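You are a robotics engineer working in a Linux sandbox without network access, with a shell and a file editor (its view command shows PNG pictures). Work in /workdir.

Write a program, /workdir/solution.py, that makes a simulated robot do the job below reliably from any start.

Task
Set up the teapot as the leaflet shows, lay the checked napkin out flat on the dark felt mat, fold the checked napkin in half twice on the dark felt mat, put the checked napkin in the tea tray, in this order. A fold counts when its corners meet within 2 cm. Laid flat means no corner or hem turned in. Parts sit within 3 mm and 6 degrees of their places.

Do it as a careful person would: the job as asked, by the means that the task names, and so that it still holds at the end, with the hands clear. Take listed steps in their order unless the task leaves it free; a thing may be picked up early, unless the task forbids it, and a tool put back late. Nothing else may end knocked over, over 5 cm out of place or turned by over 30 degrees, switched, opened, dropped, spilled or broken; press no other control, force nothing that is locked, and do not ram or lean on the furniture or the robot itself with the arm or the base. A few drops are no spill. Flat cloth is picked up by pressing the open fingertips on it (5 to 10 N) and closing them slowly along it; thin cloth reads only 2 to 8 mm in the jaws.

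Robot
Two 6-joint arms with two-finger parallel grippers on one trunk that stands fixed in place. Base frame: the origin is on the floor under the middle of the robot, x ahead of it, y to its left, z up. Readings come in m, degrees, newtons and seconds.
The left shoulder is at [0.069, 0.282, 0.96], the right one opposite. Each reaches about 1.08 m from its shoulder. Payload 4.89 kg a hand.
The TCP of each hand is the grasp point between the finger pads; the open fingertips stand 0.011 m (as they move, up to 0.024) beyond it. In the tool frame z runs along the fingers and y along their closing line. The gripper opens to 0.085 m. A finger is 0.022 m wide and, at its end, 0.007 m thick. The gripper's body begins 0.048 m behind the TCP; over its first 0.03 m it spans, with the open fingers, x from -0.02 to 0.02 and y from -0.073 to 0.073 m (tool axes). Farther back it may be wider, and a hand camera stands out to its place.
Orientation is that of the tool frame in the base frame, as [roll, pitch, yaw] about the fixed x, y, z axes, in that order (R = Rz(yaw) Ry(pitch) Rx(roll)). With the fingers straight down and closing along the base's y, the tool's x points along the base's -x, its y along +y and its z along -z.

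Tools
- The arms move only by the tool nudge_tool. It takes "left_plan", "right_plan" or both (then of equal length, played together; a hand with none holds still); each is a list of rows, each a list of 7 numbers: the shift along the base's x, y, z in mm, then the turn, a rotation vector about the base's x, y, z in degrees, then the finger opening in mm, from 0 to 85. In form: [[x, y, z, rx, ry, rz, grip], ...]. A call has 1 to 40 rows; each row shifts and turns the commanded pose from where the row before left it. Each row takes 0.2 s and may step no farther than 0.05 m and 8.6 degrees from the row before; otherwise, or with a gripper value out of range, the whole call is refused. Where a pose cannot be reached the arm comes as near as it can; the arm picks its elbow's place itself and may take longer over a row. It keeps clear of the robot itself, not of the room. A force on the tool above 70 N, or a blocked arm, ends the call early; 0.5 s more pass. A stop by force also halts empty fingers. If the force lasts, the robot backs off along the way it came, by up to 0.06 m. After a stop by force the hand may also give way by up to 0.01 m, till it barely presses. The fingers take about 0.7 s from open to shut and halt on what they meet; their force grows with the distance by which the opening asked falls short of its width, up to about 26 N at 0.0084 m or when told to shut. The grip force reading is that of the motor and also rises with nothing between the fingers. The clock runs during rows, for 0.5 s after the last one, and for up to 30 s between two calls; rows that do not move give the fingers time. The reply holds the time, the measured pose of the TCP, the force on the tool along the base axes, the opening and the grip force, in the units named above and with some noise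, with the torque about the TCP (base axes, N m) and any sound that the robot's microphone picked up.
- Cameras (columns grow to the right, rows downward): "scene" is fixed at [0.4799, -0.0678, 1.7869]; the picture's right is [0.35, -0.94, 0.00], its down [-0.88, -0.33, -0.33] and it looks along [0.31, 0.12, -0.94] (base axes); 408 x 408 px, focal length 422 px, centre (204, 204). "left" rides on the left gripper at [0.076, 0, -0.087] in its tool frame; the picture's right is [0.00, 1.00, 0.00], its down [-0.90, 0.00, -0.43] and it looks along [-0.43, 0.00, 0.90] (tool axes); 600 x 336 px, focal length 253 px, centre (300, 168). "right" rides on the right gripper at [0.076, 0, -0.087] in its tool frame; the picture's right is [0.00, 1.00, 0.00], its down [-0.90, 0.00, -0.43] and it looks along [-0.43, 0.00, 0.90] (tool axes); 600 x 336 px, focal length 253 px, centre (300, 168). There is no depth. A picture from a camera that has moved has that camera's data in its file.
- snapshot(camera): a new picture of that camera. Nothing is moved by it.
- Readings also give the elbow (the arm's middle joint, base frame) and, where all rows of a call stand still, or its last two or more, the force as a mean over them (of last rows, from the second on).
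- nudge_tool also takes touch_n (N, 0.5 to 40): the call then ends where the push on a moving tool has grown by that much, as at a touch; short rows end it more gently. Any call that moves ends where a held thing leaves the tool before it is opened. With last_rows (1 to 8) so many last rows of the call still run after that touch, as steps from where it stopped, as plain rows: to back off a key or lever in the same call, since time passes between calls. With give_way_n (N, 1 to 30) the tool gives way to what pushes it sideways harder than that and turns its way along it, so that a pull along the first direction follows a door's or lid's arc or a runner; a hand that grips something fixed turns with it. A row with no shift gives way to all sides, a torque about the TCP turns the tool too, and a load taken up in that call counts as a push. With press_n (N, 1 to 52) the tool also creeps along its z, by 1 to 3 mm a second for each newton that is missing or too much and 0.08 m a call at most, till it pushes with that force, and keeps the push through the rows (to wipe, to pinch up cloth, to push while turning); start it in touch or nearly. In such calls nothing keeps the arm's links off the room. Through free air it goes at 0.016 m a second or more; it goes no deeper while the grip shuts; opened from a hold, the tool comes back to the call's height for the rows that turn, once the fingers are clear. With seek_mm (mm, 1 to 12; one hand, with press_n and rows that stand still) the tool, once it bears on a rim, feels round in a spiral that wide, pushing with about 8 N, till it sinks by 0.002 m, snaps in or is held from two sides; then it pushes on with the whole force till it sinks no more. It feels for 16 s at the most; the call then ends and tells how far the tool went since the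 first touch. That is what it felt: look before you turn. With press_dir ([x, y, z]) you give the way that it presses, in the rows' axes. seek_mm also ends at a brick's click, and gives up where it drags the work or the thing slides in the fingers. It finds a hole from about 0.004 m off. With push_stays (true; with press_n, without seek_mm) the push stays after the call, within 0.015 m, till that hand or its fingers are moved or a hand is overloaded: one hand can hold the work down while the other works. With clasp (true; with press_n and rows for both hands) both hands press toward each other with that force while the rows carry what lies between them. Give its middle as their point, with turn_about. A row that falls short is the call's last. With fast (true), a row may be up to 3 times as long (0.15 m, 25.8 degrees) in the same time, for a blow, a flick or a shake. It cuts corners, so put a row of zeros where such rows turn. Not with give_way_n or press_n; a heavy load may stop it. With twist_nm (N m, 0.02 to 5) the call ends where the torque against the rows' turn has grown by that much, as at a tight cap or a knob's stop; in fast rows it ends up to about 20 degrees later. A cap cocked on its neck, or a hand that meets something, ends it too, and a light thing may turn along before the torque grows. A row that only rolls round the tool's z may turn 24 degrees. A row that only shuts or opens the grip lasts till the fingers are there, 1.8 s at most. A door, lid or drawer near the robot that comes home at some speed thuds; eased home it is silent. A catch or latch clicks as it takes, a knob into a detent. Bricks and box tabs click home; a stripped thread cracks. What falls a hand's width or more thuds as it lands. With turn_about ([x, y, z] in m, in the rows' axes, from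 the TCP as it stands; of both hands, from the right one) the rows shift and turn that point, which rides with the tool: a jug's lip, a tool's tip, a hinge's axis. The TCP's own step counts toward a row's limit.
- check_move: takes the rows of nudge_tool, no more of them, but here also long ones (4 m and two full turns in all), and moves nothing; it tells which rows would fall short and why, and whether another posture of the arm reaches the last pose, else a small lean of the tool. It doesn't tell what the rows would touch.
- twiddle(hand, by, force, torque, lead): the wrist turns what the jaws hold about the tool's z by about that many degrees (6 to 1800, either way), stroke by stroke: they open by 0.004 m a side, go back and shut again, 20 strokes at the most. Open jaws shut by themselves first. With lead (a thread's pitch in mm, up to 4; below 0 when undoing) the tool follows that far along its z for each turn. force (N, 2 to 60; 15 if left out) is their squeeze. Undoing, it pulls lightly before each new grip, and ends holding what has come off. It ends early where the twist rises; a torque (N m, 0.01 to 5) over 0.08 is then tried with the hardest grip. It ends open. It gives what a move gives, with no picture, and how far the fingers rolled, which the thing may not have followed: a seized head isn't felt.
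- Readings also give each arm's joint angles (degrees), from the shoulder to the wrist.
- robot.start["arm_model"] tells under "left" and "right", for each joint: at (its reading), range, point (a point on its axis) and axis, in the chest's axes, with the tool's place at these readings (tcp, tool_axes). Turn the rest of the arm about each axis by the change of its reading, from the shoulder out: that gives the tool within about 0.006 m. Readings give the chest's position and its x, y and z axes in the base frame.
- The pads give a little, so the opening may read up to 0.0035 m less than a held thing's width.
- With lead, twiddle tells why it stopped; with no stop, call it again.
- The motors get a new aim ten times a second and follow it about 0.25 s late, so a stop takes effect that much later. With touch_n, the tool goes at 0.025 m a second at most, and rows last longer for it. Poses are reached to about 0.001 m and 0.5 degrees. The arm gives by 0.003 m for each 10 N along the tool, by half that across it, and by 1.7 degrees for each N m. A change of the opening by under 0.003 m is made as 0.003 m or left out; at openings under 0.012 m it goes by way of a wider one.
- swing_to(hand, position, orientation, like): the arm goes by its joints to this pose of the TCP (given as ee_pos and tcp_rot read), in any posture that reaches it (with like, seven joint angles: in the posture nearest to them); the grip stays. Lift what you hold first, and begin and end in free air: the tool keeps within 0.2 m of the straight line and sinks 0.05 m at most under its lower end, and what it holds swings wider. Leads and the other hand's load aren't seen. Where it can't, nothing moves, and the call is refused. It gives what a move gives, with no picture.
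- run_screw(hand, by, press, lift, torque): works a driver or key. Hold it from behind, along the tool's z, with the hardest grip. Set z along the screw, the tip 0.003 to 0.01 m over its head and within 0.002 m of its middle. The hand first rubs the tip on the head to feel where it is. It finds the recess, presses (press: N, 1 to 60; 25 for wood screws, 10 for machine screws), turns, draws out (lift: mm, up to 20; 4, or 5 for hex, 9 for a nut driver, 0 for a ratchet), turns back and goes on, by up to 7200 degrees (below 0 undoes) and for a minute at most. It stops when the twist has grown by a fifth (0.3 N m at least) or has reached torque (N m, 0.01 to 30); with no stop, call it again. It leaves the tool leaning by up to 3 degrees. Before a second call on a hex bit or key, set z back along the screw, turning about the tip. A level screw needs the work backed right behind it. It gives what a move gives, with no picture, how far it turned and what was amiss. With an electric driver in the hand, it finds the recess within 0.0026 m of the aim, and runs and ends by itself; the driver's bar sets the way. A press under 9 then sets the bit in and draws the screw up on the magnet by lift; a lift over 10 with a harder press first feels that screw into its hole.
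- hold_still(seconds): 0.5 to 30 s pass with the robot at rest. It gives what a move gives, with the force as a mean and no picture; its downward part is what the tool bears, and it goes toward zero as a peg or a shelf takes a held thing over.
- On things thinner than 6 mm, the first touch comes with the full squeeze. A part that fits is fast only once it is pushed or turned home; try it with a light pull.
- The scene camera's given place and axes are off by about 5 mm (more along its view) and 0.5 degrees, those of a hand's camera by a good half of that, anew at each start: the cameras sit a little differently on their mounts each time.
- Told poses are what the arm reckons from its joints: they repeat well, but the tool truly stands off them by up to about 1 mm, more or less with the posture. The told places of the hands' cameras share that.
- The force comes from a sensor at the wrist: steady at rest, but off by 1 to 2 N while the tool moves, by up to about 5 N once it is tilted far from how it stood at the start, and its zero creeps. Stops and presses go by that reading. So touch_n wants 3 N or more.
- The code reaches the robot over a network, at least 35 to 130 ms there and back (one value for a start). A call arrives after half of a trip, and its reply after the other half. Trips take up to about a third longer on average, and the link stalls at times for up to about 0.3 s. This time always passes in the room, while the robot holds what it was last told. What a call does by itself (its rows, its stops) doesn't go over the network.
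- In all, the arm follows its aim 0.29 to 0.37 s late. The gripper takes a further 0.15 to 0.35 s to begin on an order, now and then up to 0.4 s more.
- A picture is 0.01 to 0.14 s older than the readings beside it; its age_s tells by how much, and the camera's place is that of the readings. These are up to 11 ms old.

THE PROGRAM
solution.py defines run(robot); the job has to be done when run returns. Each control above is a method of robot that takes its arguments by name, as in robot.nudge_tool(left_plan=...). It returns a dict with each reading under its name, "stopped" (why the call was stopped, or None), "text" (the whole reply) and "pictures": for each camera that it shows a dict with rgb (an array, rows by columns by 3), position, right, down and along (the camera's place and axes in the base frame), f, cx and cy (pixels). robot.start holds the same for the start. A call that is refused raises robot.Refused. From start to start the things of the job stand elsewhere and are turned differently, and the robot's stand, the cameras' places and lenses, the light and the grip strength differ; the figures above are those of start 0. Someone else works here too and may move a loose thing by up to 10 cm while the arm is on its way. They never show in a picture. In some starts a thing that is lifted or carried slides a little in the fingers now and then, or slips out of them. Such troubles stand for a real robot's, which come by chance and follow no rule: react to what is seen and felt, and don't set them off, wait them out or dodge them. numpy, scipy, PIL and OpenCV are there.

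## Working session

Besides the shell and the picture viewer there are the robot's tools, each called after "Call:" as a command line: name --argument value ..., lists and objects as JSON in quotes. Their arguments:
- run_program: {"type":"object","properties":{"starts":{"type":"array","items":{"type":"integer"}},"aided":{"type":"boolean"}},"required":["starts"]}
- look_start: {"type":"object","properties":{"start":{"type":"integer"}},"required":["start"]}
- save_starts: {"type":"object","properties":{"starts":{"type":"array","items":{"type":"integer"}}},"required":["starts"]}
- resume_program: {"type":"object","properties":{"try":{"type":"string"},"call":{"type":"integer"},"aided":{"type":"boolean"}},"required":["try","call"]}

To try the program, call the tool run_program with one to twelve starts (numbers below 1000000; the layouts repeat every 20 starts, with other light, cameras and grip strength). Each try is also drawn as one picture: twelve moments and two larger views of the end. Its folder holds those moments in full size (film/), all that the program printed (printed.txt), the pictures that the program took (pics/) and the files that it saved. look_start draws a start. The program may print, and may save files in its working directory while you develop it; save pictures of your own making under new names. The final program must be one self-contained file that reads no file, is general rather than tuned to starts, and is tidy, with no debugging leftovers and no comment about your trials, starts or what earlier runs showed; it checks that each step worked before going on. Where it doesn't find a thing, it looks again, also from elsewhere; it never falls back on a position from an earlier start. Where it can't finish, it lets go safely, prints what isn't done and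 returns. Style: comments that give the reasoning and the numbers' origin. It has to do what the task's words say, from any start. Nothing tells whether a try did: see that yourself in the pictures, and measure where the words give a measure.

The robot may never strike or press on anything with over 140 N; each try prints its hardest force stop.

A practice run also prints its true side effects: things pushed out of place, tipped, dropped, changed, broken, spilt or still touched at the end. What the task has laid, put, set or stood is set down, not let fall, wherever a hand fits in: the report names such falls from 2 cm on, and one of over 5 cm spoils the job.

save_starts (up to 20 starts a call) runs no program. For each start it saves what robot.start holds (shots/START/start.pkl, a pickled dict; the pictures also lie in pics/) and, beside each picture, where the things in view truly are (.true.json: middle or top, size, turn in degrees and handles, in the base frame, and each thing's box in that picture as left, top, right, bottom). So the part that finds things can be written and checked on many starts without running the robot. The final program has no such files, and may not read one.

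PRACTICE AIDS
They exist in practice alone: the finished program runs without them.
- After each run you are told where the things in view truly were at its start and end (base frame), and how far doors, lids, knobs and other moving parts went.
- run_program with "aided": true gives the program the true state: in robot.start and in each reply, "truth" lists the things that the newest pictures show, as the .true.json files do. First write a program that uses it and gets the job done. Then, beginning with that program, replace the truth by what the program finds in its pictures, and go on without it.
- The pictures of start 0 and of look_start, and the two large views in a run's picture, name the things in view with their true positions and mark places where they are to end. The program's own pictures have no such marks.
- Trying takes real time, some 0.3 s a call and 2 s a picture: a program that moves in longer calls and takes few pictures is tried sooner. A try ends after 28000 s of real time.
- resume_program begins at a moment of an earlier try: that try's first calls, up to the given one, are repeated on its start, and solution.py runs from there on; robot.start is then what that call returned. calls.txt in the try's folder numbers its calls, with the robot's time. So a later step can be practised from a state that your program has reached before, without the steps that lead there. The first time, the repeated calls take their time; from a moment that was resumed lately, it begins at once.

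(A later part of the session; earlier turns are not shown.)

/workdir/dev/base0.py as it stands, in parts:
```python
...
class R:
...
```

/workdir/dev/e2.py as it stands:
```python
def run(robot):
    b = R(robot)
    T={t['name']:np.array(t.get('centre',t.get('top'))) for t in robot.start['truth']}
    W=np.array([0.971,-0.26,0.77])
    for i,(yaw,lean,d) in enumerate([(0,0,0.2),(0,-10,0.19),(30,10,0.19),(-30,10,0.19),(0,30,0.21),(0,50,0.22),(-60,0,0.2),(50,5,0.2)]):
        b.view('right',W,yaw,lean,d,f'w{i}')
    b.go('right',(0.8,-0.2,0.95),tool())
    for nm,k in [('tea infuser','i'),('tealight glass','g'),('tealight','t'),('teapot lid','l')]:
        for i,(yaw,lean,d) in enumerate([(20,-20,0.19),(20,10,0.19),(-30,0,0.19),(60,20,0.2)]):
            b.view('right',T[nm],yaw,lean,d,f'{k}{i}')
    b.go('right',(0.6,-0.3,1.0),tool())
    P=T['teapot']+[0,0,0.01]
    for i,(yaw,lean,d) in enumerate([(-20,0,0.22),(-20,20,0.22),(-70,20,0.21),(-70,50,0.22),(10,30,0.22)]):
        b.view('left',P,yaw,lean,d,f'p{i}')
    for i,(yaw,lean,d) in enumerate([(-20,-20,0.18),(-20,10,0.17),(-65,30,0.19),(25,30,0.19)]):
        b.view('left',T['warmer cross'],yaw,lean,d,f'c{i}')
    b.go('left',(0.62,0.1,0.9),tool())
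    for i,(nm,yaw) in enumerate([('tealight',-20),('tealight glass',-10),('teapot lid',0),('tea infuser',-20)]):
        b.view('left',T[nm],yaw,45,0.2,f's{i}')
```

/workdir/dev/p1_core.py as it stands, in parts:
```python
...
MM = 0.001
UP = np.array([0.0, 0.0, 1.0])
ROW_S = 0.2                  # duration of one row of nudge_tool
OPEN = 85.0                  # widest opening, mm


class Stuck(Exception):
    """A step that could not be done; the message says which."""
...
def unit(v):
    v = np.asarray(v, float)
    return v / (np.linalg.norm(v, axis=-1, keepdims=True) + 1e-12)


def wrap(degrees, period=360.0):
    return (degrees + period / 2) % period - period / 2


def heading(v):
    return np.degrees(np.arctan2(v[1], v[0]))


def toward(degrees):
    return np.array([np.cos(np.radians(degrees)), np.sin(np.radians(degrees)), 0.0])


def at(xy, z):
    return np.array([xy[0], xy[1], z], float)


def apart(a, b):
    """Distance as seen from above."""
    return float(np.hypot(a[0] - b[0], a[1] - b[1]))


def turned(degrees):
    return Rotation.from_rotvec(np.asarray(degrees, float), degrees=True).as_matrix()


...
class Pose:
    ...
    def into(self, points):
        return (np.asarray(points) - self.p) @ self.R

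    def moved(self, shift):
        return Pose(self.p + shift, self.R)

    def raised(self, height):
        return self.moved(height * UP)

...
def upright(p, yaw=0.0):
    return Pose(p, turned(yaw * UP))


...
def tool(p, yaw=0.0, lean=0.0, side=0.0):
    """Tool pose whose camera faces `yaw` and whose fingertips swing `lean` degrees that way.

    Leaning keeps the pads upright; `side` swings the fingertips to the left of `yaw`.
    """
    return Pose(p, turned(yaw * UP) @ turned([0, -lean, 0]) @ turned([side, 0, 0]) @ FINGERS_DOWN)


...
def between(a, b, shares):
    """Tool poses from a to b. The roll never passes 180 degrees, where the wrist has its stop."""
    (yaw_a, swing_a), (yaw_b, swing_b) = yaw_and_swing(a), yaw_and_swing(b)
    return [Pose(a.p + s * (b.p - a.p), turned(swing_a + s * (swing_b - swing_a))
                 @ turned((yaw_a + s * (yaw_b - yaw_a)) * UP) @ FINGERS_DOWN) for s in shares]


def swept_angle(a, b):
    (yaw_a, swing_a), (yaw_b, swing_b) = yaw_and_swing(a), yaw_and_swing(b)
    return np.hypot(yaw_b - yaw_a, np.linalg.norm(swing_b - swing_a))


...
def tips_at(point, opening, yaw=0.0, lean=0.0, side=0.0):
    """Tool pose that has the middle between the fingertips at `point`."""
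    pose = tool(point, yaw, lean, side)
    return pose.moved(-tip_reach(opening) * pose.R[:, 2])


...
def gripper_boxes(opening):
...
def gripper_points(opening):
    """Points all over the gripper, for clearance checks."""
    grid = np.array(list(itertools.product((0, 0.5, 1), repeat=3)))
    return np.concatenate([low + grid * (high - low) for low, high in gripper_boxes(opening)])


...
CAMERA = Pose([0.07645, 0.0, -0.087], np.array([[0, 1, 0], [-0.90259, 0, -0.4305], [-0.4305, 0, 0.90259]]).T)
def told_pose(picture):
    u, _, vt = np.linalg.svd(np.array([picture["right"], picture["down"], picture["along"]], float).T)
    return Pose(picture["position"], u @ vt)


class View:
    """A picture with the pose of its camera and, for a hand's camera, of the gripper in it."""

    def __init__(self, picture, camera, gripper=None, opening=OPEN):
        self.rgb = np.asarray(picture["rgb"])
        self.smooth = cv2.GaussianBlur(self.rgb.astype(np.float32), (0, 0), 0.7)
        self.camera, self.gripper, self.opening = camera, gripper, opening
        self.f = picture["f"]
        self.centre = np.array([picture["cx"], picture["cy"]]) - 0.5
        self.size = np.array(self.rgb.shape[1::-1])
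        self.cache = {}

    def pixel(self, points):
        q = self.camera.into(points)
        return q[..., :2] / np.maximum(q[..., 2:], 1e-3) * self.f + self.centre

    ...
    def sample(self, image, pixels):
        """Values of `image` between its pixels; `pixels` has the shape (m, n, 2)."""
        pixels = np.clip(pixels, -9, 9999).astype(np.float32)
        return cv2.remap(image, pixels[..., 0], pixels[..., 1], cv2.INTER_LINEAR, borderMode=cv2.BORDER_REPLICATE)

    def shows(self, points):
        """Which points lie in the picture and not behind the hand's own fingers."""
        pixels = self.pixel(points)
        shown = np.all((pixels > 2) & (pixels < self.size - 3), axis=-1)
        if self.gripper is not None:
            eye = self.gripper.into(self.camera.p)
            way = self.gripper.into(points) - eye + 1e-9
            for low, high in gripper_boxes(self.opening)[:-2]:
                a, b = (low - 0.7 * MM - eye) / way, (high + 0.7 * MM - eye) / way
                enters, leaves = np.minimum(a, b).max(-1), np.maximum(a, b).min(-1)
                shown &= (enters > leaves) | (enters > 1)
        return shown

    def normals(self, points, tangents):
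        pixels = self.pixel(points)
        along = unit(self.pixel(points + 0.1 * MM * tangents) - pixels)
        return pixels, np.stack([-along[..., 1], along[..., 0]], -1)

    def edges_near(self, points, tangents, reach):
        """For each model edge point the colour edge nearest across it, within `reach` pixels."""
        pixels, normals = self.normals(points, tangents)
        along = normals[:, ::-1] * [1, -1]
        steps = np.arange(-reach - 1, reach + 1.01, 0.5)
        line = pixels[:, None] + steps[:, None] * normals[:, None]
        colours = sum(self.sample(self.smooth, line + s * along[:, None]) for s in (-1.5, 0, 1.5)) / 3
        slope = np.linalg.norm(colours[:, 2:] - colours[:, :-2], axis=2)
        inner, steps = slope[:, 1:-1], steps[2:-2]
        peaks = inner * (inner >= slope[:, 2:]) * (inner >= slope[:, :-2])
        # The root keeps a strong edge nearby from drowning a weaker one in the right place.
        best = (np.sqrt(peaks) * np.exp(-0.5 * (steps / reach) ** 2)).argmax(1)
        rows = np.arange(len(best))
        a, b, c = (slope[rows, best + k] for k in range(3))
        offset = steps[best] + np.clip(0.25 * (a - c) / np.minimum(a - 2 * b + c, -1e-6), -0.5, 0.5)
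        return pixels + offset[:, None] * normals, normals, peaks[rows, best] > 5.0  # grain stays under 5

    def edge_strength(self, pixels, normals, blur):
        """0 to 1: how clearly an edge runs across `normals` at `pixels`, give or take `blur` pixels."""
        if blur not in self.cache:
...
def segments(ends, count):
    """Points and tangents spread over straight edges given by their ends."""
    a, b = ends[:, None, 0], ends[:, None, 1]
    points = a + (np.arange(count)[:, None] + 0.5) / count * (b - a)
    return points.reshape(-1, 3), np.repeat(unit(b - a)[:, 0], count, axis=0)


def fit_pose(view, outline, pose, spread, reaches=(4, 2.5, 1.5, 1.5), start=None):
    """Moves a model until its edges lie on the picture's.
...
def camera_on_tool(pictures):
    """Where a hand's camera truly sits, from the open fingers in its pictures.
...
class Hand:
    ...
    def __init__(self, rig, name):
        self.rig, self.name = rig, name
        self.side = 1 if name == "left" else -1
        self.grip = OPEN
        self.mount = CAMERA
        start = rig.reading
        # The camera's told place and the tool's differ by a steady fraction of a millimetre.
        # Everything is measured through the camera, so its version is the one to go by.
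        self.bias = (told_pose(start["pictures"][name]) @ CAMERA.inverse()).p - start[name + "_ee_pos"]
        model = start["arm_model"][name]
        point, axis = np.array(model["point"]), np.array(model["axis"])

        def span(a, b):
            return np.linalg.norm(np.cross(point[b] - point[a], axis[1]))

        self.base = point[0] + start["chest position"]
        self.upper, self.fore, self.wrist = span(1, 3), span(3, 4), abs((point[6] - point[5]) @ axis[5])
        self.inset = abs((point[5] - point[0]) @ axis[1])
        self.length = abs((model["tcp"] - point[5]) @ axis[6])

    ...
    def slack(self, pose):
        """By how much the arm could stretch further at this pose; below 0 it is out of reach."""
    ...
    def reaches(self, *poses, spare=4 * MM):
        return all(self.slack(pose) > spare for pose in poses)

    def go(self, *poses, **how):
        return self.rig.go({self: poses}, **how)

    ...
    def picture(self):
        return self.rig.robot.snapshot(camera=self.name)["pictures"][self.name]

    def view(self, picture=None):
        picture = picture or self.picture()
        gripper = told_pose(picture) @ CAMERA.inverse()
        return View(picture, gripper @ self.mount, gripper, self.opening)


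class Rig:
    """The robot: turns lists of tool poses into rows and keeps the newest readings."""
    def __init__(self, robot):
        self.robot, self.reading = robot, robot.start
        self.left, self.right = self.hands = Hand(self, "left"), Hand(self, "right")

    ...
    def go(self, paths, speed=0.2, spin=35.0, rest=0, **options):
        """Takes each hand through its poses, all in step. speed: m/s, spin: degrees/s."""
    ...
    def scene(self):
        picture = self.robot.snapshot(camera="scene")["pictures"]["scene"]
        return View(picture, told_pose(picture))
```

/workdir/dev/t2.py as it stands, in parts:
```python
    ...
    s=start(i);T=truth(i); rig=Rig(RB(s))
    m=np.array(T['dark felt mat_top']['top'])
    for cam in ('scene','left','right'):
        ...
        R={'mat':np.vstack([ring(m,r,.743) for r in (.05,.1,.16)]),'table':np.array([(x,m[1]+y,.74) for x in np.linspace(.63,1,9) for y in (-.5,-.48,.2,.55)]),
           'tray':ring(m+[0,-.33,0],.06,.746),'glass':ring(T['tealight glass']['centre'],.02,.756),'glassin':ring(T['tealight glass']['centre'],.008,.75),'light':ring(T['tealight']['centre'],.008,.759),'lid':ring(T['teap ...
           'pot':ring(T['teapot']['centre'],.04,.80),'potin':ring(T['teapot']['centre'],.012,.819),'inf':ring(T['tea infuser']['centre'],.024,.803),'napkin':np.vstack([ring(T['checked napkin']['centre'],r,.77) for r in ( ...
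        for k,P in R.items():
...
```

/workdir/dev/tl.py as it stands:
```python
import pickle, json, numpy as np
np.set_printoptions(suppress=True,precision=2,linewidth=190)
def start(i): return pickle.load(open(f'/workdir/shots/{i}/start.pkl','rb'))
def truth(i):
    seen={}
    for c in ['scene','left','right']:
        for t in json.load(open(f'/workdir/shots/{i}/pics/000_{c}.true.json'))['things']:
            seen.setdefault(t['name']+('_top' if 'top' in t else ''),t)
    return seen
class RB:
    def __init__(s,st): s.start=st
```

```bash
cd /workdir/dev && python3 - <<'EOF'
s=open('p1_core.py').read()
s=s.replace('''    def __init__(self, picture, camera, gripper=None, opening=OPEN):
        self.rgb = np.asarray(picture["rgb"])
''','''    def __init__(self, picture, camera, gripper=None, opening=OPEN, cast=(0.0, 0.0)):
        self.rgb, self.cast = np.asarray(picture["rgb"]), cast
''')
s=s.replace('''        pixels = np.clip(pixels, -9, 9999).astype(np.float32)
        return cv2.remap(image, pixels[..., 0], pixels[..., 1], cv2.INTER_LINEAR, borderMode=cv2.BORDER_REPLICATE)
''','''        pixels = np.clip(pixels, -9, 9999).astype(np.float32)
        return np.concatenate([cv2.remap(image, part[..., 0], part[..., 1], cv2.INTER_LINEAR,
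                                         borderMode=cv2.BORDER_REPLICATE)
                               for part in np.split(pixels, range(30000, len(pixels), 30000))])

    def tint(self):
        """Per pixel log(red / green) and log(blue / green), less the camera's colour cast."""
        log = np.log(self.smooth + 4)
        return log[..., 0] - log[..., 1] - self.cast[0], log[..., 2] - log[..., 1] - self.cast[1]

    def hidden(self):
        """The pixels that the hand's own fingers cover, and the picture's border."""
        if "hidden" not in self.cache:
            mask = np.pad(np.zeros(self.size[::-1] - 2, np.uint8), 1, constant_values=1)
            if self.gripper is not None:
                for box in gripper_boxes(self.opening)[:-2]:
                    corners = self.pixel(self.gripper.out(list(itertools.product(*box.T))))
                    cv2.fillConvexPoly(mask, cv2.convexHull(corners.round().astype(np.int32)), 1)
            self.cache["hidden"] = mask > 0
        return self.cache["hidden"]

    def colour(self, name):
        """0 to 1 per pixel: how well it fits the named colour; 0.5 where the fingers are.

        Tints against the felt's grey: glaze (-0.36, 0.18), amber glass (0.3, -0.45),
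        tray (0.21, -0.35), table (-0.15, -0.2), wax (0.05, -0.1).
        """
        if name not in self.cache:
            red, blue = self.tint()
            light = self.smooth.mean(2)
            grey = ramp(np.hypot(red, blue), 0.22, 0.13)
            if name == "blue":
                fit = ramp(blue - red, 0.12, 0.25)
            elif name == "warm":
                fit = ramp(red - blue, 0.25, 0.4)
            elif name == "green":
                fit = ramp(np.minimum(-red, -blue), 0.04, 0.1)
            elif name == "grey":
                fit = grey
            elif name == "felt":
                fit = grey * ramp(light, 120, 95)
            elif name == "white":
                fit = ramp(self.smooth.min(2), 135, 175) * ramp(np.hypot(red, blue), 0.32, 0.22)
            else:  # "line": lighter than both its sides and under 12 mm wide
                width = int(self.f * 6 * MM / (self.camera.p[2] - TABLE)) * 2 + 3
                ground = cv2.morphologyEx(light, cv2.MORPH_OPEN, np.ones((width, width)))
                fit = ramp(light / (ground + 1), 1.08, 1.3) * ramp(np.abs(red - blue), 0.25, 0.15)
            self.cache[name] = np.where(self.hidden(), 0.5, fit).astype(np.float32)
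        return self.cache[name]
''')
s=s.replace('''def heading(v):''','''def ramp(value, none, full):
    return np.clip((value - none) / (full - none), 0, 1)


def heading(v):''')
s=s.replace('''OPEN = 85.0                  # widest opening, mm
''','''OPEN = 85.0                  # widest opening, mm
TABLE = 0.74                 # a standard table's height; a first guess that the hands' cameras refine
''')
s=s.replace('''        self.mount = CAMERA
''','''        self.mount, self.cast = CAMERA, (0.0, 0.0)
''')
s=s.replace("gripper @ self.mount, gripper, self.opening)","gripper @ self.mount, gripper, self.opening, self.cast)")
s=s.replace('''        self.robot, self.reading = robot, robot.start
''','''        self.robot, self.reading, self.cast = robot, robot.start, (0.0, 0.0)
''')
s=s.replace("return View(picture, told_pose(picture))","return View(picture, told_pose(picture), cast=self.cast)")
open('p1_core.py','w').write(s)
EOF
cat > p2_things.py <<'EOF'


# ---------------------------------------------------------------- the things and how to find them
# Sizes are in mm, measured in calibrated close-ups. A thing's frame has its origin in the
# middle of its foot and z up; the pot's x runs toward its handle.

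def circle(radius, z, count=24):
    angle = np.arange(count) * 2 * np.pi / count
    return np.c_[radius * np.cos(angle), radius * np.sin(angle), np.full(count, z)] * MM


def rectangle(half_x, half_y, z):
    corners = np.array([(half_x, half_y, z), (-half_x, half_y, z), (-half_x, -half_y, z), (half_x, -half_y, z)])
    return np.stack([corners, np.roll(corners, -1, axis=0)], 1) * MM


def resampled(line, step):
    line = np.array(line, float)
    run = np.r_[0, np.cumsum(np.linalg.norm(np.diff(line, axis=0), axis=1))]
    return np.stack([np.interp(np.arange(step / 2, run[-1], step), run, column) for column in line.T], 1)


class Thing:
    """The shape and colours of something rigid.

    section: its cut through the axis as (r, z) corners; rings: circular edges (r, z);
    flanks: curved sides as (r, z) lines from the bottom up; tubes: (x, z, radius) lines;
    bars: straight edges; probes: (points, colour, wanted) for the rough search;
    posts: (x, y, radius, top) cylinders that enclose it, for clearance checks.
    """

    def __init__(self, name, probes, posts=(), section=None, rings=(), flanks=(), tubes=(), bars=None,
                 yaws=(0.0,), grid=3.0):
        self.name, self.probes, self.rings, self.bars, self.yaws = name, probes, rings, bars, yaws
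        self.grid, self.posts = grid * MM, np.array(posts).reshape(-1, 4) * MM
        self.flanks = [resampled(flank, 2.5) * MM for flank in flanks]
        self.tubes = [resampled(tube, 3.5) * MM for tube in tubes]
        self.solid = np.zeros((200, 140), np.uint8)  # half-millimetre cells, z by r
        if section is not None:
            cv2.fillPoly(self.solid, [np.round(np.array(section) * 2).astype(np.int32)], 1)
            self.solid = cv2.erode(self.solid, np.ones((3, 3)))
        self.turns = len(yaws) > 1

    def blocks(self, points, eye):
        """Which points this thing hides from the eye, all in its own frame."""
        way = points[:, None] + unit(eye - points)[:, None] * np.arange(2, 120, 1.5)[:, None] * MM
        r, z = np.hypot(way[..., 0], way[..., 1]) * 2 / MM, way[..., 2] * 2 / MM
        inside = (z >= 0) & (self.solid[np.clip(z, 0, 199).astype(int), np.minimum(r, 139).astype(int)] > 0)
        for tube in self.tubes:
            for x, height, radius in tube[::2]:
                inside |= np.linalg.norm(way - (x, 0, height), axis=-1) < radius - 1 * MM
        return inside.any(1)

    def edges(self, eye):
        """Points and tangents of the edges and silhouettes that face the eye, in its own frame."""
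        found = [] if self.bars is None else [segments(self.bars, 12 if len(self.bars) > 4 else 40)]
        for radius, z in self.rings:
            points = circle(radius, z, 48)
            found.append((points, unit(np.cross(UP, points))))
        for flank in self.flanks:
            dr, dz = unit(np.gradient(flank, axis=0)).T
            cosine = (flank[:, 0] + dr * (eye[2] - flank[:, 1]) / np.maximum(dz, 1e-3)) / apart(eye, (0, 0))
            real = np.abs(cosine) < 1
            for side in (1, -1):
                angle = np.radians(heading(eye)) + side * np.arccos(cosine[real])
                out = np.c_[np.cos(angle), np.sin(angle), 0 * angle]
                points = out * flank[real, :1] + UP * flank[real, 1:]
                found.append((points, unit(np.cross(out * dz[real, None] - UP * dr[real, None], eye - points))))
        for tube in self.tubes:
            middle = np.c_[tube[:, 0], 0 * tube[:, 0], tube[:, 1]]
            along = unit(np.gradient(middle, axis=0))
            found += [(middle + side * tube[:, 2:] * unit(np.cross(along, eye - middle)), along) for side in (1, -1)]
        points, tangents = map(np.concatenate, zip(*found))
        seen = ~self.blocks(points, eye)
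        return points[seen], tangents[seen]

    def fit(self, view, pose, spread, others=(), **how):
        """fit_pose for this thing; `others` are (thing, pose) pairs that may hide parts of it."""
        def outline(now):
            points, tangents = self.edges(now.into(view.camera.p))
            seen = view.shows(now.out(points))
            for thing, place in others:
                seen &= ~thing.blocks(place.into(now.out(points)), place.into(view.camera.p))
            return points[seen], tangents[seen]

        return fit_pose(view, outline, pose, spread, **how)

    def likeness(self, view, places, R):
        """0 to 1 for each of the places: how well the colours there fit this thing."""
        score = np.ones(len(places))
        for points, colour, wanted in self.probes:
            alive = np.flatnonzero(score > 0.08)
            score[score <= 0.08] = 0
            if len(alive):
                spots = places[alive, None] + points @ R.T
                if colour == "edge":
                    pixels, normals = view.normals(spots, np.cross(UP, points) @ R.T / MM / 25)
                    share = ramp(view.edge_strength(pixels, normals, 1.0).mean(1), 0.0, 0.6)
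                else:
                    share = view.sample(view.colour(colour), view.pixel(spots)).mean(1)
                score[alive] *= share if wanted else 1 - share
        return score

    def candidates(self, view, low, high, z, count=4):
        """The likeliest upright poses with the foot at height z, between the corners low and high."""
        x, y = np.meshgrid(np.arange(low[0], high[0], self.grid), np.arange(low[1], high[1], self.grid))
        places = np.c_[x.ravel(), y.ravel(), np.full(x.size, z)]
        first, colour, _ = self.probes[0]  # the first probe does not depend on the turn: a quick sieve
        places = places[view.sample(view.colour(colour), view.pixel(places[:, None] + first)).mean(1) > 0.3]
        scores = np.array([self.likeness(view, places, turned(yaw * UP)) for yaw in self.yaws])
        found = []
        while len(found) < count and scores.size and scores.max() > 0:
            turn, place = np.unravel_index(scores.argmax(), scores.shape)
            found.append((upright(places[place], self.yaws[turn]), scores.max()))
            scores[:, np.linalg.norm(places - places[place], axis=1) < 15 * MM] = 0
        return found


def spokes(radii, z, beside=0.0):
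    """Points along the four arms of the cross, or that far beside them."""
    arm = np.array([(r, side * beside, z) for r in radii for side in ((1, -1) if beside else (0,))]) * MM
    return np.concatenate([arm @ turned(yaw * UP).T for yaw in (0, 90, 180, 270)])


def line_points(*points):
    return np.array(points, float) * MM


WARMER = Thing("warmer",
               probes=[(circle(53, 44, 12), "blue", True), (circle(25, 30, 12), "blue", True),
                       (circle(80, 20), "blue", False), (circle(56, 44), "edge", True)],
               section=[(0, 0), (56, 0), (56, 44), (50, 44), (50, 4), (0, 4)], rings=[(55.9, 44), (49.8, 44)],
               flanks=[[(55.9, 6), (55.9, 42)]],
               posts=[(*circle(53, 0, 48)[k, :2] / MM, 4, 44) for k in range(48)])
GLASS = Thing("tealight glass",
              probes=[(circle(14, 11, 8), "warm", True), (circle(21, 12, 16), "warm", True),
                      (circle(40, 6, 8)[::2], "white", False), (circle(23.4, 12), "edge", True)],
              section=[(0, 0), (22, 0), (23.4, 2), (23.4, 13), (20.5, 13), (20.5, 3), (0, 3)],
              rings=[(23.4, 13), (20.5, 13), (23.4, 2.2), (20.5, 2.6)], flanks=[[(23.4, 2), (23.4, 13)]],
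              posts=[(0, 0, 23.5, 13)])
TEALIGHT = Thing("tealight",
                 probes=[(circle(7, 16, 6), "white", True), (circle(15, 16, 12), "white", True),
                         (circle(27, 16, 16), "white", False), (circle(19, 16), "edge", True)],
                 section=[(0, 0), (19, 0), (19, 16), (0, 16)], rings=[(19, 16), (19, 0.5)],
                 flanks=[[(19, 1), (19, 15)]], posts=[(0, 0, 19, 16)])
CROSS = Thing("warmer cross",
              probes=[(circle(1, 14, 3), "line", True), (spokes((12, 20, 28), 14), "line", True),
                      (spokes((38, 46, 55), 14), "line", True), (spokes((22, 45), 14, 12), "line", False),
                      (spokes((72,), 14), "line", False)],
              bars=np.concatenate([np.array([[(6, y, 14), (59, y, 14)] for y in (2, -2)]) @ turned(yaw * UP).T
                                   for yaw in (0, 90, 180, 270)]) * MM,
              posts=[(*p[:2] / MM, 5, 14) for p in spokes(range(0, 57, 8), 0)], yaws=np.arange(0, 90, 4.0), grid=2.0)
POT_SIDE = [(33, 0), (42, 6), (47.3, 15), (49.5, 27), (48.8, 36), (46, 48), (42, 57), (36, 64), (30, 69), (28, 76)]
POT = Thing("teapot",
            probes=[(circle(38, 62, 12), "blue", True), (circle(14, 76, 8), "blue", False),
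                    (circle(25.3, 76), "edge", True), (circle(110, 40, 12), "blue", False),
                    (line_points((58, 0, 60), (66, 0, 60), (74, 0, 58), (80, 0, 45)), "blue", True),
                    (line_points((-60, 0, 32), (-68, 0, 42), (-75, 0, 56), (-81, 0, 66)), "blue", True),
                    (line_points((68, 16, 60), (68, -16, 60), (-72, 18, 48), (-72, -18, 48)), "blue", False)],
            section=[(0, 0), *POT_SIDE, (25.3, 76), (25.3, 68), (45, 40), (40, 8), (0, 4)], rings=[(25.3, 76)],
            flanks=[POT_SIDE[1:-2]],
            tubes=[[(46, 58, 5.7), (68, 59.5, 5.7), (76, 56.5, 5.7), (80, 49, 5.7), (80, 35, 5.7), (77, 27, 5.7),
                    (70, 23.5, 5.7), (52, 21, 5.7)],
                   [(-53, 25.5, 9.5), (-63, 33, 8), (-69, 43, 7), (-73, 55, 6), (-83, 70, 5)]],
            posts=[(0, 0, 50, 50), (0, 0, 44, 62), (0, 0, 32, 76), (55, 0, 7, 65), (67, 0, 7, 65), (79, 0, 7, 62),
                   (-58, 0, 10, 42), (-70, 0, 8, 60), (-81, 0, 7, 75)], yaws=np.arange(0, 360, 6.0))
INFUSER = Thing("tea infuser",
                probes=[(circle(24.5, 60, 12), "grey", True), (circle(12, 60, 8), "grey", True),
                        (circle(24.5, 60), "line", True), (circle(27.5, 60), "edge", True),
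                        (circle(21.7, 60), "edge", True), (circle(38, 60, 12), "blue", False)],
                section=[(0, 0), (21, 0), (23.8, 3), (23.8, 50), (27.5, 50.5), (27.5, 60), (21.7, 60), (21.7, 4), (0, 4)],
                rings=[(27.5, 60.2), (21.7, 60.2), (27.5, 50.5), (23.8, 3)], flanks=[[(23.8, 4), (23.8, 48)]],
                posts=[(0, 0, 27.5, 60)], grid=2.0)
LID = Thing("teapot lid",
            probes=[(circle(10, 20, 6), "blue", True), (circle(22, 12, 12), "blue", True),
                    (circle(38, 10, 16), "blue", False), (circle(28, 10), "edge", True)],
            section=[(0, 0), (20, 0), (20, 6), (28, 7), (28, 10.3), (6.5, 16), (8.5, 28), (7, 33), (0, 33)],
            rings=[(28, 10.3)], flanks=[[(6.6, 17), (8.6, 27), (8.2, 31)]], posts=[(0, 0, 28, 14), (0, 0, 9, 33)])

MAT_HALF, MAT_THICK = 180.0, 3.0
MAT = Thing("felt mat",
            probes=[(circle(120, 0, 12), "felt", True), (segments(rectangle(168, 168, 0), 8)[0], "felt", True),
                    (segments(rectangle(192, 192, 0), 8)[0], "felt", False)],
            bars=rectangle(MAT_HALF, MAT_HALF, 0), yaws=np.arange(-45, 45, 5.0), grid=8.0)
TRAY_FLOOR, TRAY_INSIDE = 6.0, np.array([186.0, 111.0])
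TRAY = Thing("tea tray",
             probes=[(circle(60, 6, 12), "warm", True), (segments(rectangle(185, 110, 24), 8)[0], "warm", True),
                     (segments(rectangle(215, 138, 10), 8)[0], "warm", False)],
             bars=rectangle(194, 119, 21), yaws=np.arange(-90, 90, 5.0), grid=8.0,
             posts=[(*p[:2] / MM, 7, 24) for p in segments(rectangle(190, 115, 0), 36)[0]])


def colour_cast(view, mat):
    """The tint that a camera gives the grey felt."""
    x, y = np.meshgrid(*[np.linspace(-0.16, 0.16, 25)] * 2)
    points = mat.out(np.c_[x.ravel(), y.ravel(), 0 * x.ravel()])
    pixels = view.pixel(points[view.shows(points)])[None]
    return tuple(float(np.median(view.sample(tint, pixels))) + old for tint, old in zip(view.tint(), view.cast))
EOF
cat > lib.py <<'EOF'
import os
_d=os.path.dirname(os.path.abspath(__file__))
import glob
for _f in sorted(glob.glob(_d+'/p[0-9]_*.py')): exec(compile(open(_f).read(),_f,'exec'))
from tl import *
EOF
cat > t3.py <<'EOF'
from lib import *
import time
N={'tealight glass':GLASS,'tealight':TEALIGHT,'warmer cross':CROSS,'teapot':POT,'tea infuser':INFUSER,'teapot lid':LID}
for i in range(20):
    s=start(i);T=truth(i); p=s['pictures']['scene']; v=View(p,told_pose(p)); t0=time.time()
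    (mat,sc),*r=MAT.candidates(v,(0.5,-0.6),(1.1,0.6),.743); mat,sh=MAT.fit(v,mat,(10,10,0,0,0,5))
    v=View(p,told_pose(p),cast=colour_cast(v,mat))
    e=lambda P,c:'%3.0f'%(1000*apart(P.p,c))
    line=f"{i:2d} mat{e(mat,T['dark felt mat_top']['top'])} {sc:.2f}/{sh:.2f}"
    (tr,sc),*r=TRAY.candidates(v,(0.55,-0.7),(1.1,0.7),.74); tr,sh=TRAY.fit(v,tr,(10,10,0,0,0,5)); line+=f" tray{e(tr,T['tea tray_top']['top'])} {sc:.2f}/{sh:.2f}"
    for nm,th in [('w',WARMER)]+list(N.items()):
        c=T[nm]['centre'] if nm!='w' else np.array(T['tea tray_top']['top'])+[.128,0,0]
        C=th.candidates(v,(0.58,-0.7),(1.07,0.5),.743 if nm!='w' else .746,8)
        good=[(P,sc) for P,sc in C if apart(P.p,c)<0.025]; bad=max([sc for P,sc in C if apart(P.p,c)>=0.025],default=0)
        line+=f" |{th.name[-5:]}"+(f"{e(good[0][0],c)} {good[0][1]:.2f}" if good else ' NONE ')+f" {bad:.2f}"+('!' if not good or bad>0.7*good[0][1] else ' ')
        if th is POT and good: line+='%4.0f'%wrap(good[0][0].yaw-T[nm]['yaw'])
    print(line,'%.1f'%(time.time()-t0))
EOF
python3 t3.py
```

```text
 0 mat 10 0.86/0.97 tray 12 0.93/0.92 |armer 14 0.88 0.30  |glass  8 1.00 0.59  |light  9 1.00 0.28  |cross 10 0.99 0.17  |eapot 11 0.81 0.00  178 |fuser  7 1.00 0.12  |t lid  9 1.00 0.20  18.6
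 1 mat  5 0.78/0.97 tray  9 0.69/0.65 |armer  9 0.83 0.44  |glass  5 0.90 0.56  |light  5 1.00 0.30  |cross  4 0.98 0.17  |eapot  9 0.70 0.00    2 |fuser  5 1.00 0.08  |t lid  7 1.00 0.22  14.9
 2 mat  5 0.83/0.96 tray 10 0.88/0.87 |armer  7 0.84 0.27  |glass  5 0.96 0.60  |light  4 1.00 0.38  |cross  3 0.93 0.15  |eapot  4 0.66 0.00   -2 |fuser  4 1.00 0.15  |t lid  7 1.00 0.24  8.0
 3 mat  4 0.72/0.96 tray  2 0.69/0.59 |armer  8 0.77 0.28  |glass  5 0.95 0.52  |light  5 1.00 0.29  |cross  5 1.00 0.10  |eapot  7 0.85 0.00   -2 |fuser  5 0.91 0.14  |t lid  4 1.00 0.20  9.4
 4 mat  6 0.79/0.96 tray  6 0.92/0.93 |armer  6 0.92 0.27  |glass  7 1.00 0.55  |light  6 1.00 0.39  |cross  5 0.98 0.17  |eapot  6 0.63 0.00    1 |fuser  5 1.00 0.11  |t lid  7 1.00 0.22  5.9
 5 mat  8 0.84/1.00 tray 15 0.75/0.86 |armer 16 0.86 0.42  |glass 13 0.97 0.55  |light 11 0.98 0.34  |cross 10 1.00 0.18  |eapot 11 0.76 0.00   -2 |fuser  9 1.00 0.09  |t lid 11 1.00 0.25  8.1
 6 mat  2 0.90/0.99 tray  3 0.84/0.85 |armer  4 0.84 0.21  |glass  5 1.00 0.58  |light  3 0.99 0.35  |cross  1 1.00 0.13  |eapot  5 0.78 0.00    0 |fuser  0 0.97 0.12  |t lid  2 1.00 0.20  9.2
 7 mat 17 0.83/0.71 tray 15 0.93/0.97 |armer 16 0.82 0.42  |glass 16 0.99 0.52  |light 18 0.99 0.29  |cross 18 1.00 0.13  |eapot 19 0.86 0.09  179 |fuser 18 1.00 0.11  |t lid 18 0.99 0.24  7.1
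 8 mat632 0.16/0.63 tray 12 0.91/0.96 |armer  6 0.95 0.22  |glass  8 0.99 0.56  |light  8 1.00 0.34  |cross  6 1.00 0.14  |eapot  4 0.68 0.00   -2 |fuser  7 0.98 0.10  |t lid  7 1.00 0.20  6.2
 9 mat  9 0.81/0.96 tray 11 0.91/0.94 |armer  6 0.95 0.21  |glass  9 1.00 0.60  |light  8 1.00 0.33  |cross 11 1.00 0.14  |eapot 11 0.82 0.08 -179 |fuser  9 0.95 0.10  |t lid  7 1.00 0.23  11.2
10 mat 12 0.69/0.94 tray 19 0.92/0.93 |armer 15 0.90 0.69! |glass 11 0.96 0.59  |light 14 1.00 0.57  |cross 11 1.00 0.16  |eapot 10 0.63 0.00   -2 |fuser 13 0.93 0.09  |t lid 10 1.00 0.27  7.4
11 mat 15 0.90/0.97 tray 17 0.94/0.97 |armer 17 0.83 0.71! |glass 15 1.00 0.57  |light 15 0.99 0.58  |cross 15 1.00 0.14  |eapot 14 0.73 0.05    0 |fuser 14 1.00 0.15  |t lid 16 0.90 0.20  11.1
12 mat  3 0.95/0.97 tray  4 0.93/0.70 |armer  4 0.78 0.43  |glass  4 1.00 0.55  |light  3 0.96 0.32  |cross  4 0.99 0.17  |eapot  3 0.95 0.05   -3 |fuser  5 0.92 0.09  |t lid  2 0.96 0.17  5.1
13 mat  9 0.80/0.95 tray 11 0.91/0.96 |armer  8 0.92 0.23  |glass  9 1.00 0.59  |light 10 1.00 0.22  |cross  6 1.00 0.13  |eapot  8 0.78 0.00   -1 |fuser  8 1.00 0.10  |t lid  8 1.00 0.18  8.5
14 mat 15 0.77/0.96 tray 13 0.68/0.74 |armer 13 0.90 0.33  |glass 16 0.97 0.54  |light 15 0.98 0.55  |cross 16 1.00 0.15  |eapot 19 0.94 0.05   -2 |fuser 15 1.00 0.11  |t lid 14 1.00 0.23  4.6
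15 mat  2 0.77/1.00 tray  2 0.82/0.67 |armer  4 0.90 0.23  |glass  2 1.00 0.60  |light  1 0.99 0.46  |cross  2 1.00 0.27  |eapot  8 0.62 0.00    1 |fuser  2 1.00 0.10  |t lid  3 1.00 0.25  7.0
16 mat  8 0.93/0.97 tray 14 0.91/0.78 |armer 10 0.86 0.21  |glass 11 1.00 0.54  |light  8 1.00 0.34  |cross  8 1.00 0.15  |eapot  9 0.82 0.00   -3 |fuser  9 0.85 0.09  |t lid 10 1.00 0.22  6.2
17 mat 13 0.75/0.99 tray  9 0.91/0.96 |armer  8 0.91 0.27  |glass 11 1.00 0.57  |light 13 1.00 0.51  |cross 15 1.00 0.14  |eapot 12 0.80 0.00   -1 |fuser 11 1.00 0.11  |t lid 13 1.00 0.17  9.1
18 mat 16 0.75/0.98 tray 17 0.94/0.96 |armer 15 0.83 0.38  |glass 16 1.00 0.57  |light 16 1.00 0.44  |cross 16 1.00 0.16  |eapot 17 0.85 0.13  177 |fuser 13 1.00 0.13  |t lid 17 1.00 0.18  6.4
19 mat 10 0.83/0.96 tray  9 0.94/0.76 |armer 12 0.86 0.31  |glass  9 0.93 0.57  |light  9 0.98 0.28  |cross 10 1.00 0.13  |eapot 12 0.91 0.00   -1 |fuser 10 1.00 0.08  |t lid  8 1.00 0.17  6.3
```

```bash
cd /workdir/dev && python3 - <<'EOF'
s=open('p1_core.py').read()
s=s.replace('''            grey = ramp(np.hypot(red, blue), 0.22, 0.13)
''','')
s=s.replace('''                fit = grey
            elif name == "felt":
                fit = grey * ramp(light, 120, 95)
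''','''                fit = ramp(np.hypot(red, blue), 0.22, 0.13)
            elif name == "felt":  # lenient, as it is asked before the cast is known
                fit = ramp(light, 120, 95) * ramp(blue - red, 0.52, 0.4) * ramp(blue, -0.12, -0.07)
''')
open('p1_core.py','w').write(s)
s=open('p2_things.py').read()
s=s.replace('''               flanks=[[(55.9, 6), (55.9, 42)]],
''','''               flanks=[[(55.9, 6), (55.9, 42)]],
               bars=np.concatenate([NOTCH @ turned(yaw * UP).T for yaw in (0, 90, 180, 270)]) * MM,
''')
s=s.replace('''WARMER = Thing("warmer",''','''NOTCH = np.array([[(50.3, y, 44), (55.3, y, 44)] for y in (3.7, -3.7)])
WARMER = Thing("warmer",''')
s=s.replace("[segments(self.bars, 12 if len(self.bars) > 4 else 40)]","[segments(self.bars, int(np.clip(apart(*self.bars[0]) / (4 * MM), 4, 40)))]")
open('p2_things.py','w').write(s)
EOF
cat > p3_table.py <<'EOF'


# ---------------------------------------------------------------- what stands where

PARTS = (GLASS, TEALIGHT, CROSS, POT, INFUSER, LID)  # in the leaflet's order


def note(*words):
    print(*words)


class Table:
    """Knows where things stand, finds them again, and moves the hands safely among them."""

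    def __init__(self, rig):
        self.rig = rig
        self.place = {}                      # thing -> its pose when last seen
        self.level = {}                      # hand -> height of the felt as that arm reckons it
        self.scene_shift = np.zeros(3)       # what the scene camera's findings are off by
        self.heap = np.zeros((0, 4))         # posts that enclose the napkin

    # -- surveying

    def parked(self, hand):
        """Beside and in front of the table, out of the scene camera's sight lines."""
        return tool((hand.base[0] + 0.36, hand.base[1] + hand.side * 0.03, hand.base[2] + 0.05))

    def park(self, *hands):
        for hand in hands or self.rig.hands:
            if np.linalg.norm(hand.pose.p - self.parked(hand).p) > 0.02:
                self.travel(hand, self.parked(hand))

    def scene(self):
        view = self.rig.scene()
        view.camera = view.camera.moved(self.scene_shift)
        return view

    def survey(self):
        """Calibrates the cameras and finds mat, tray, warmer and the loose parts."""
        rig = self.rig
        rig.go({hand: [self.parked(hand)] for hand in rig.hands})
        view = self.scene()
        found = MAT.candidates(view, (0.5, -0.6), (1.1, 0.6), TABLE + MAT_THICK * MM, 1)
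        if not found or found[0][1] < 0.3:
            raise Stuck("the felt mat is not to be seen")
        rough = MAT.fit(view, found[0][0], (10, 10, 0, 0, 0, 5))[0]
        rig.cast = colour_cast(view, rough)
        for hand in rig.hands:
            self.place[MAT] = self.calibrate(hand, rough)
        self.scene_shift = at(self.place[MAT].p - rough.p, 0)
        view = self.scene()
        middle = self.place[MAT].p
        found = TRAY.candidates(view, middle - (0.3, 0.7, 0), middle + (0.3, 0.7, 0), TABLE, 1)
        if not found or found[0][1] < 0.3:
            raise Stuck("the tea tray is not to be seen")
        self.place[TRAY] = TRAY.fit(view, found[0][0], (10, 10, 0, 0, 0, 5))[0]
        for thing in (WARMER, *PARTS):
            self.spot(thing, view)

    def calibrate(self, hand, mat):
        """Looks at the mat from two sides: the fingers tell the camera's mount, the mat's
        edges (a 36 cm square) its place and height, the felt the colour cast."""
        pictures = [self.rig.robot.start["pictures"][hand.name]]
        for yaw, back, lean in ((-20, 0.12, 0), (-50, 0.17, 15)):
            hand.go(tool(mat.p - back * toward(hand.side * yaw) + 0.24 * UP, hand.side * yaw, lean), rest=1)
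            pictures.append(hand.picture())
        hand.go(self.parked(hand))
        mount, share = camera_on_tool(pictures)
        if share > 0.5:
            hand.mount = mount
        views = [hand.view(picture) for picture in pictures[1:]]
        fits = [MAT.fit(view, mat, (15, 15, 5, 0, 0, 3), reaches=(16, 8, 4, 2, 1.5, 1.5))[0] for view in views]
        mat = upright(np.mean([fit.p for fit in fits], axis=0), fits[0].yaw)
        hand.cast = colour_cast(views[0], mat)
        self.level[hand] = mat.p[2]
        note("cal", hand.name, share, mount.p - CAMERA.p, [f.p for f in fits], hand.cast)
        return mat

    def ground(self, xy, hand=None):
        """Height of what lies under xy: felt, tray or bare table."""
        felt = self.level[hand or self.rig.right]
        if np.all(np.abs(self.place[TRAY].into(at(xy, 0))[:2]) < TRAY_INSIDE * MM):
            return felt + (TRAY_FLOOR - MAT_THICK) * MM
        if np.all(np.abs(self.place[MAT].into(at(xy, 0))[:2]) < MAT_HALF * MM):
            return felt
        return felt - MAT_THICK * MM

    def spot(self, thing, view):
        """Searches the whole table in a scene picture. Tells whether the thing was found."""
        middle = self.place[MAT].p
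        for pose, score in thing.candidates(view, middle - (0.25, 0.65, 0), middle + (0.25, 0.6, 0), middle[2], 8):
            # Wood is as warm as amber glass, and the leaflet's drawings are as blue as the warmer.
            least = 0.7 if thing is GLASS else 0.45
            if score > least and (thing is not WARMER or self.ground(pose.p) > self.ground(middle)):
                self.place[thing] = upright(at(pose.p, self.ground(pose.p)), pose.yaw)
                return True
        return False

    def measure(self, thing, view, near, radius, z=None):
        """The thing's exact pose in a hand's picture, searched within `radius` of `near`, or None."""
        others = [(other, pose) for other, pose in self.place.items() if other is not thing and other.solid.any()]
        best, best_share = None, 0.55
        for rough, score in thing.candidates(view, near - radius, near + radius, near[2] if z is None else z, 3):
            if score < 0.2 or best_share > 0.8:
                break
            for flip in (0, 180) if thing is POT else (0,):  # from afar, spout and handle look alike
                pose, share = thing.fit(view, upright(rough.p, rough.yaw + flip), (5, 5, 2, 3, 3, 5 * thing.turns), others)
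                if share > best_share:
                    best, best_share = pose, share
        note("measure", thing.name, None if best is None else (best.p, best.yaw, best.tilt), best_share)
        return best

    # -- keeping clear

    def posts(self, skip=()):
        posts = [np.c_[pose.out(thing.posts[:, :3] * (1, 1, 0))[:, :2], thing.posts[:, 2], pose.p[2] + thing.posts[:, 3]]
                 for thing, pose in self.place.items() if thing not in skip]
        return np.concatenate([self.heap, *posts])

    def clearance(self, points, posts):
        """Least distance from the points to the posts, or to the leaflet that leans back
        from about 8 cm behind the mat."""
        middle = self.place[MAT].p
        leaflet = middle[0] + (MAT_HALF + 70) * MM + 0.4 * (points[:, 2] - middle[2]) - points[:, 0]
        low, high = points.min(0) - 0.1, points.max(0) + 0.1
        posts = posts[np.all((posts[:, :2] > low[:2]) & (posts[:, :2] < high[:2]), axis=1)]
        gaps = np.maximum(np.linalg.norm(points[:, None, :2] - posts[:, :2], axis=2) - posts[:, 2],
                          points[:, None, 2] - posts[:, 3])
        return min(gaps.min(initial=0.1), leaflet.min())

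    def travel(self, hand, goal, load=None, skip=(), speed=0.22, **how):
        """Goes to `goal` by the lowest way that keeps hand and load (points in the tool frame) clear."""
        points = gripper_points(hand.grip)
        if load is not None:
            points = np.concatenate([points, load])
        posts, start = self.posts(skip), hand.pose

        def clear(a, b):
            count = int(np.linalg.norm(a.p - b.p) / 0.015 + swept_angle(a, b) / 10) + 2
            return min(self.clearance(pose.out(points), posts) for pose in between(a, b, np.linspace(0, 1, count)))

        path = [goal]
        if clear(start, goal) < min(20 * MM, clear(start, start), clear(goal, goal)) - 1 * MM:
            for height in np.arange(min(start.p[2], goal.p[2]), max(start.p[2], goal.p[2]) + 0.2, 0.015):
                path = [pose.raised(max(0, height - pose.p[2])) for pose in (start, goal)] + [goal]
                if clear(*path[:2]) > 18 * MM:
                    break
        return hand.go(*path, speed=speed, **how)
EOF
cat > t4.py <<'EOF'
from lib import *
rig=Rig(RB(start(0)))
for i in range(20):
    T=truth(i); P=upright(at(T['teapot']['centre'],.743),T['teapot']['yaw']); wy=T['tea tray_top']['top'][1]
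    out=[]
    for h in rig.hands:
        o=[]
        for nm,(r,z,yaw) in dict(H=(70,26,180),S=(-66,28,0)).items():
            ok=[l for l in range(-30,61,10) if h.reaches(tips_at(P.out([r*MM,0,z*MM]),12,P.yaw+yaw,l)) or h.reaches(tips_at(P.out([r*MM,0,z*MM]),12,P.yaw+yaw+180,-l))]
            o.append(nm+str(ok))
        out.append(h.name[0]+' '+' '.join(o))
    print(i,T['teapot']['yaw'],wy,*out)
for wy in (-.26,-.36,-.46):
    print(wy,[(l,round(1000*rig.right.slack(tips_at((.971,wy-.07,.796+.026+.012),12,90,l)))) for l in range(-30,61,10)])
EOF
python3 t4.py
```

```text
0 -160.0 -0.26 l H[0, 10, 20, 30, 40, 50, 60] S[-30] r H[20, 30, 40, 50, 60] S[]
1 112.0 -0.36 l H[-10, 0, 10, 20, 30, 40, 50, 60] S[-30, -20] r H[] S[]
2 20.0 -0.36 l H[] S[20, 30, 40, 50, 60] r H[] S[10, 20, 30, 40, 50, 60]
3 2.0 -0.36 l H[] S[10, 20, 30, 40, 50, 60] r H[] S[0, 10, 20, 30, 40, 50, 60]
4 131.0 -0.46 l H[10, 20, 30, 40, 50, 60] S[] r H[10, 20, 30, 40, 50, 60] S[]
5 -106.0 -0.36 l H[] S[] r H[10, 20, 30, 40, 50, 60] S[]
6 -90.0 -0.36 l H[-30] S[0, 10, 20, 30, 40, 50, 60] r H[10, 20, 30, 40, 50, 60] S[]
7 -155.0 -0.36 l H[0, 10, 20, 30, 40, 50, 60] S[-30] r H[10, 20, 30, 40, 50, 60] S[]
8 158.0 -0.36 l H[-10, 0, 10, 20, 30, 40, 50, 60] S[-30, -20] r H[20, 30, 40, 50, 60] S[]
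9 -133.0 -0.46 l H[] S[] r H[0, 10, 20, 30, 40, 50, 60] S[-30]
10 -88.0 -0.36 l H[] S[20, 30, 40, 50, 60] r H[20, 30, 40, 50, 60] S[]
11 -90.0 -0.36 l H[-30] S[0, 10, 20, 30, 40, 50, 60] r H[10, 20, 30, 40, 50, 60] S[]
12 3.0 -0.36 l H[-30, -20, -10] S[-10, 0, 10, 20, 30, 40, 50, 60] r H[-30] S[0, 10, 20, 30, 40, 50, 60]
13 115.0 -0.36 l H[0, 10, 20, 30, 40, 50, 60] S[-30] r H[] S[]
14 -4.0 -0.41 l H[] S[20, 30, 40, 50, 60] r H[] S[0, 10, 20, 30, 40, 50, 60]
15 89.0 -0.31 l H[0, 10, 20, 30, 40, 50, 60] S[-30] r H[] S[20, 30, 40, 50, 60]
16 -123.0 -0.36 l H[] S[] r H[20, 30, 40, 50, 60] S[]
17 85.0 -0.36 l H[10, 20, 30, 40, 50, 60] S[-30] r H[] S[30, 40, 50, 60]
18 -93.0 -0.36 l H[-30, -20] S[-10, 0, 10, 20, 30, 40, 50, 60] r H[10, 20, 30, 40, 50, 60] S[]
19 7.0 -0.36 l H[] S[10, 20, 30, 40, 50, 60] r H[] S[10, 20, 30, 40, 50, 60]
-0.26 [(-30, -19), (-20, -12), (-10, -6), (0, -1), (10, 3), (20, 5), (30, 6), (40, 5), (50, 0), (60, -8)]
-0.36 [(-30, 1), (-20, 3), (-10, 4), (0, 4), (10, 2), (20, -1), (30, -6), (40, -13), (50, -22), (60, -35)]
-0.46 [(-30, 9), (-20, 7), (-10, 3), (0, -3), (10, -10), (20, -18), (30, -28), (40, -40), (50, -54), (60, -72)]
```

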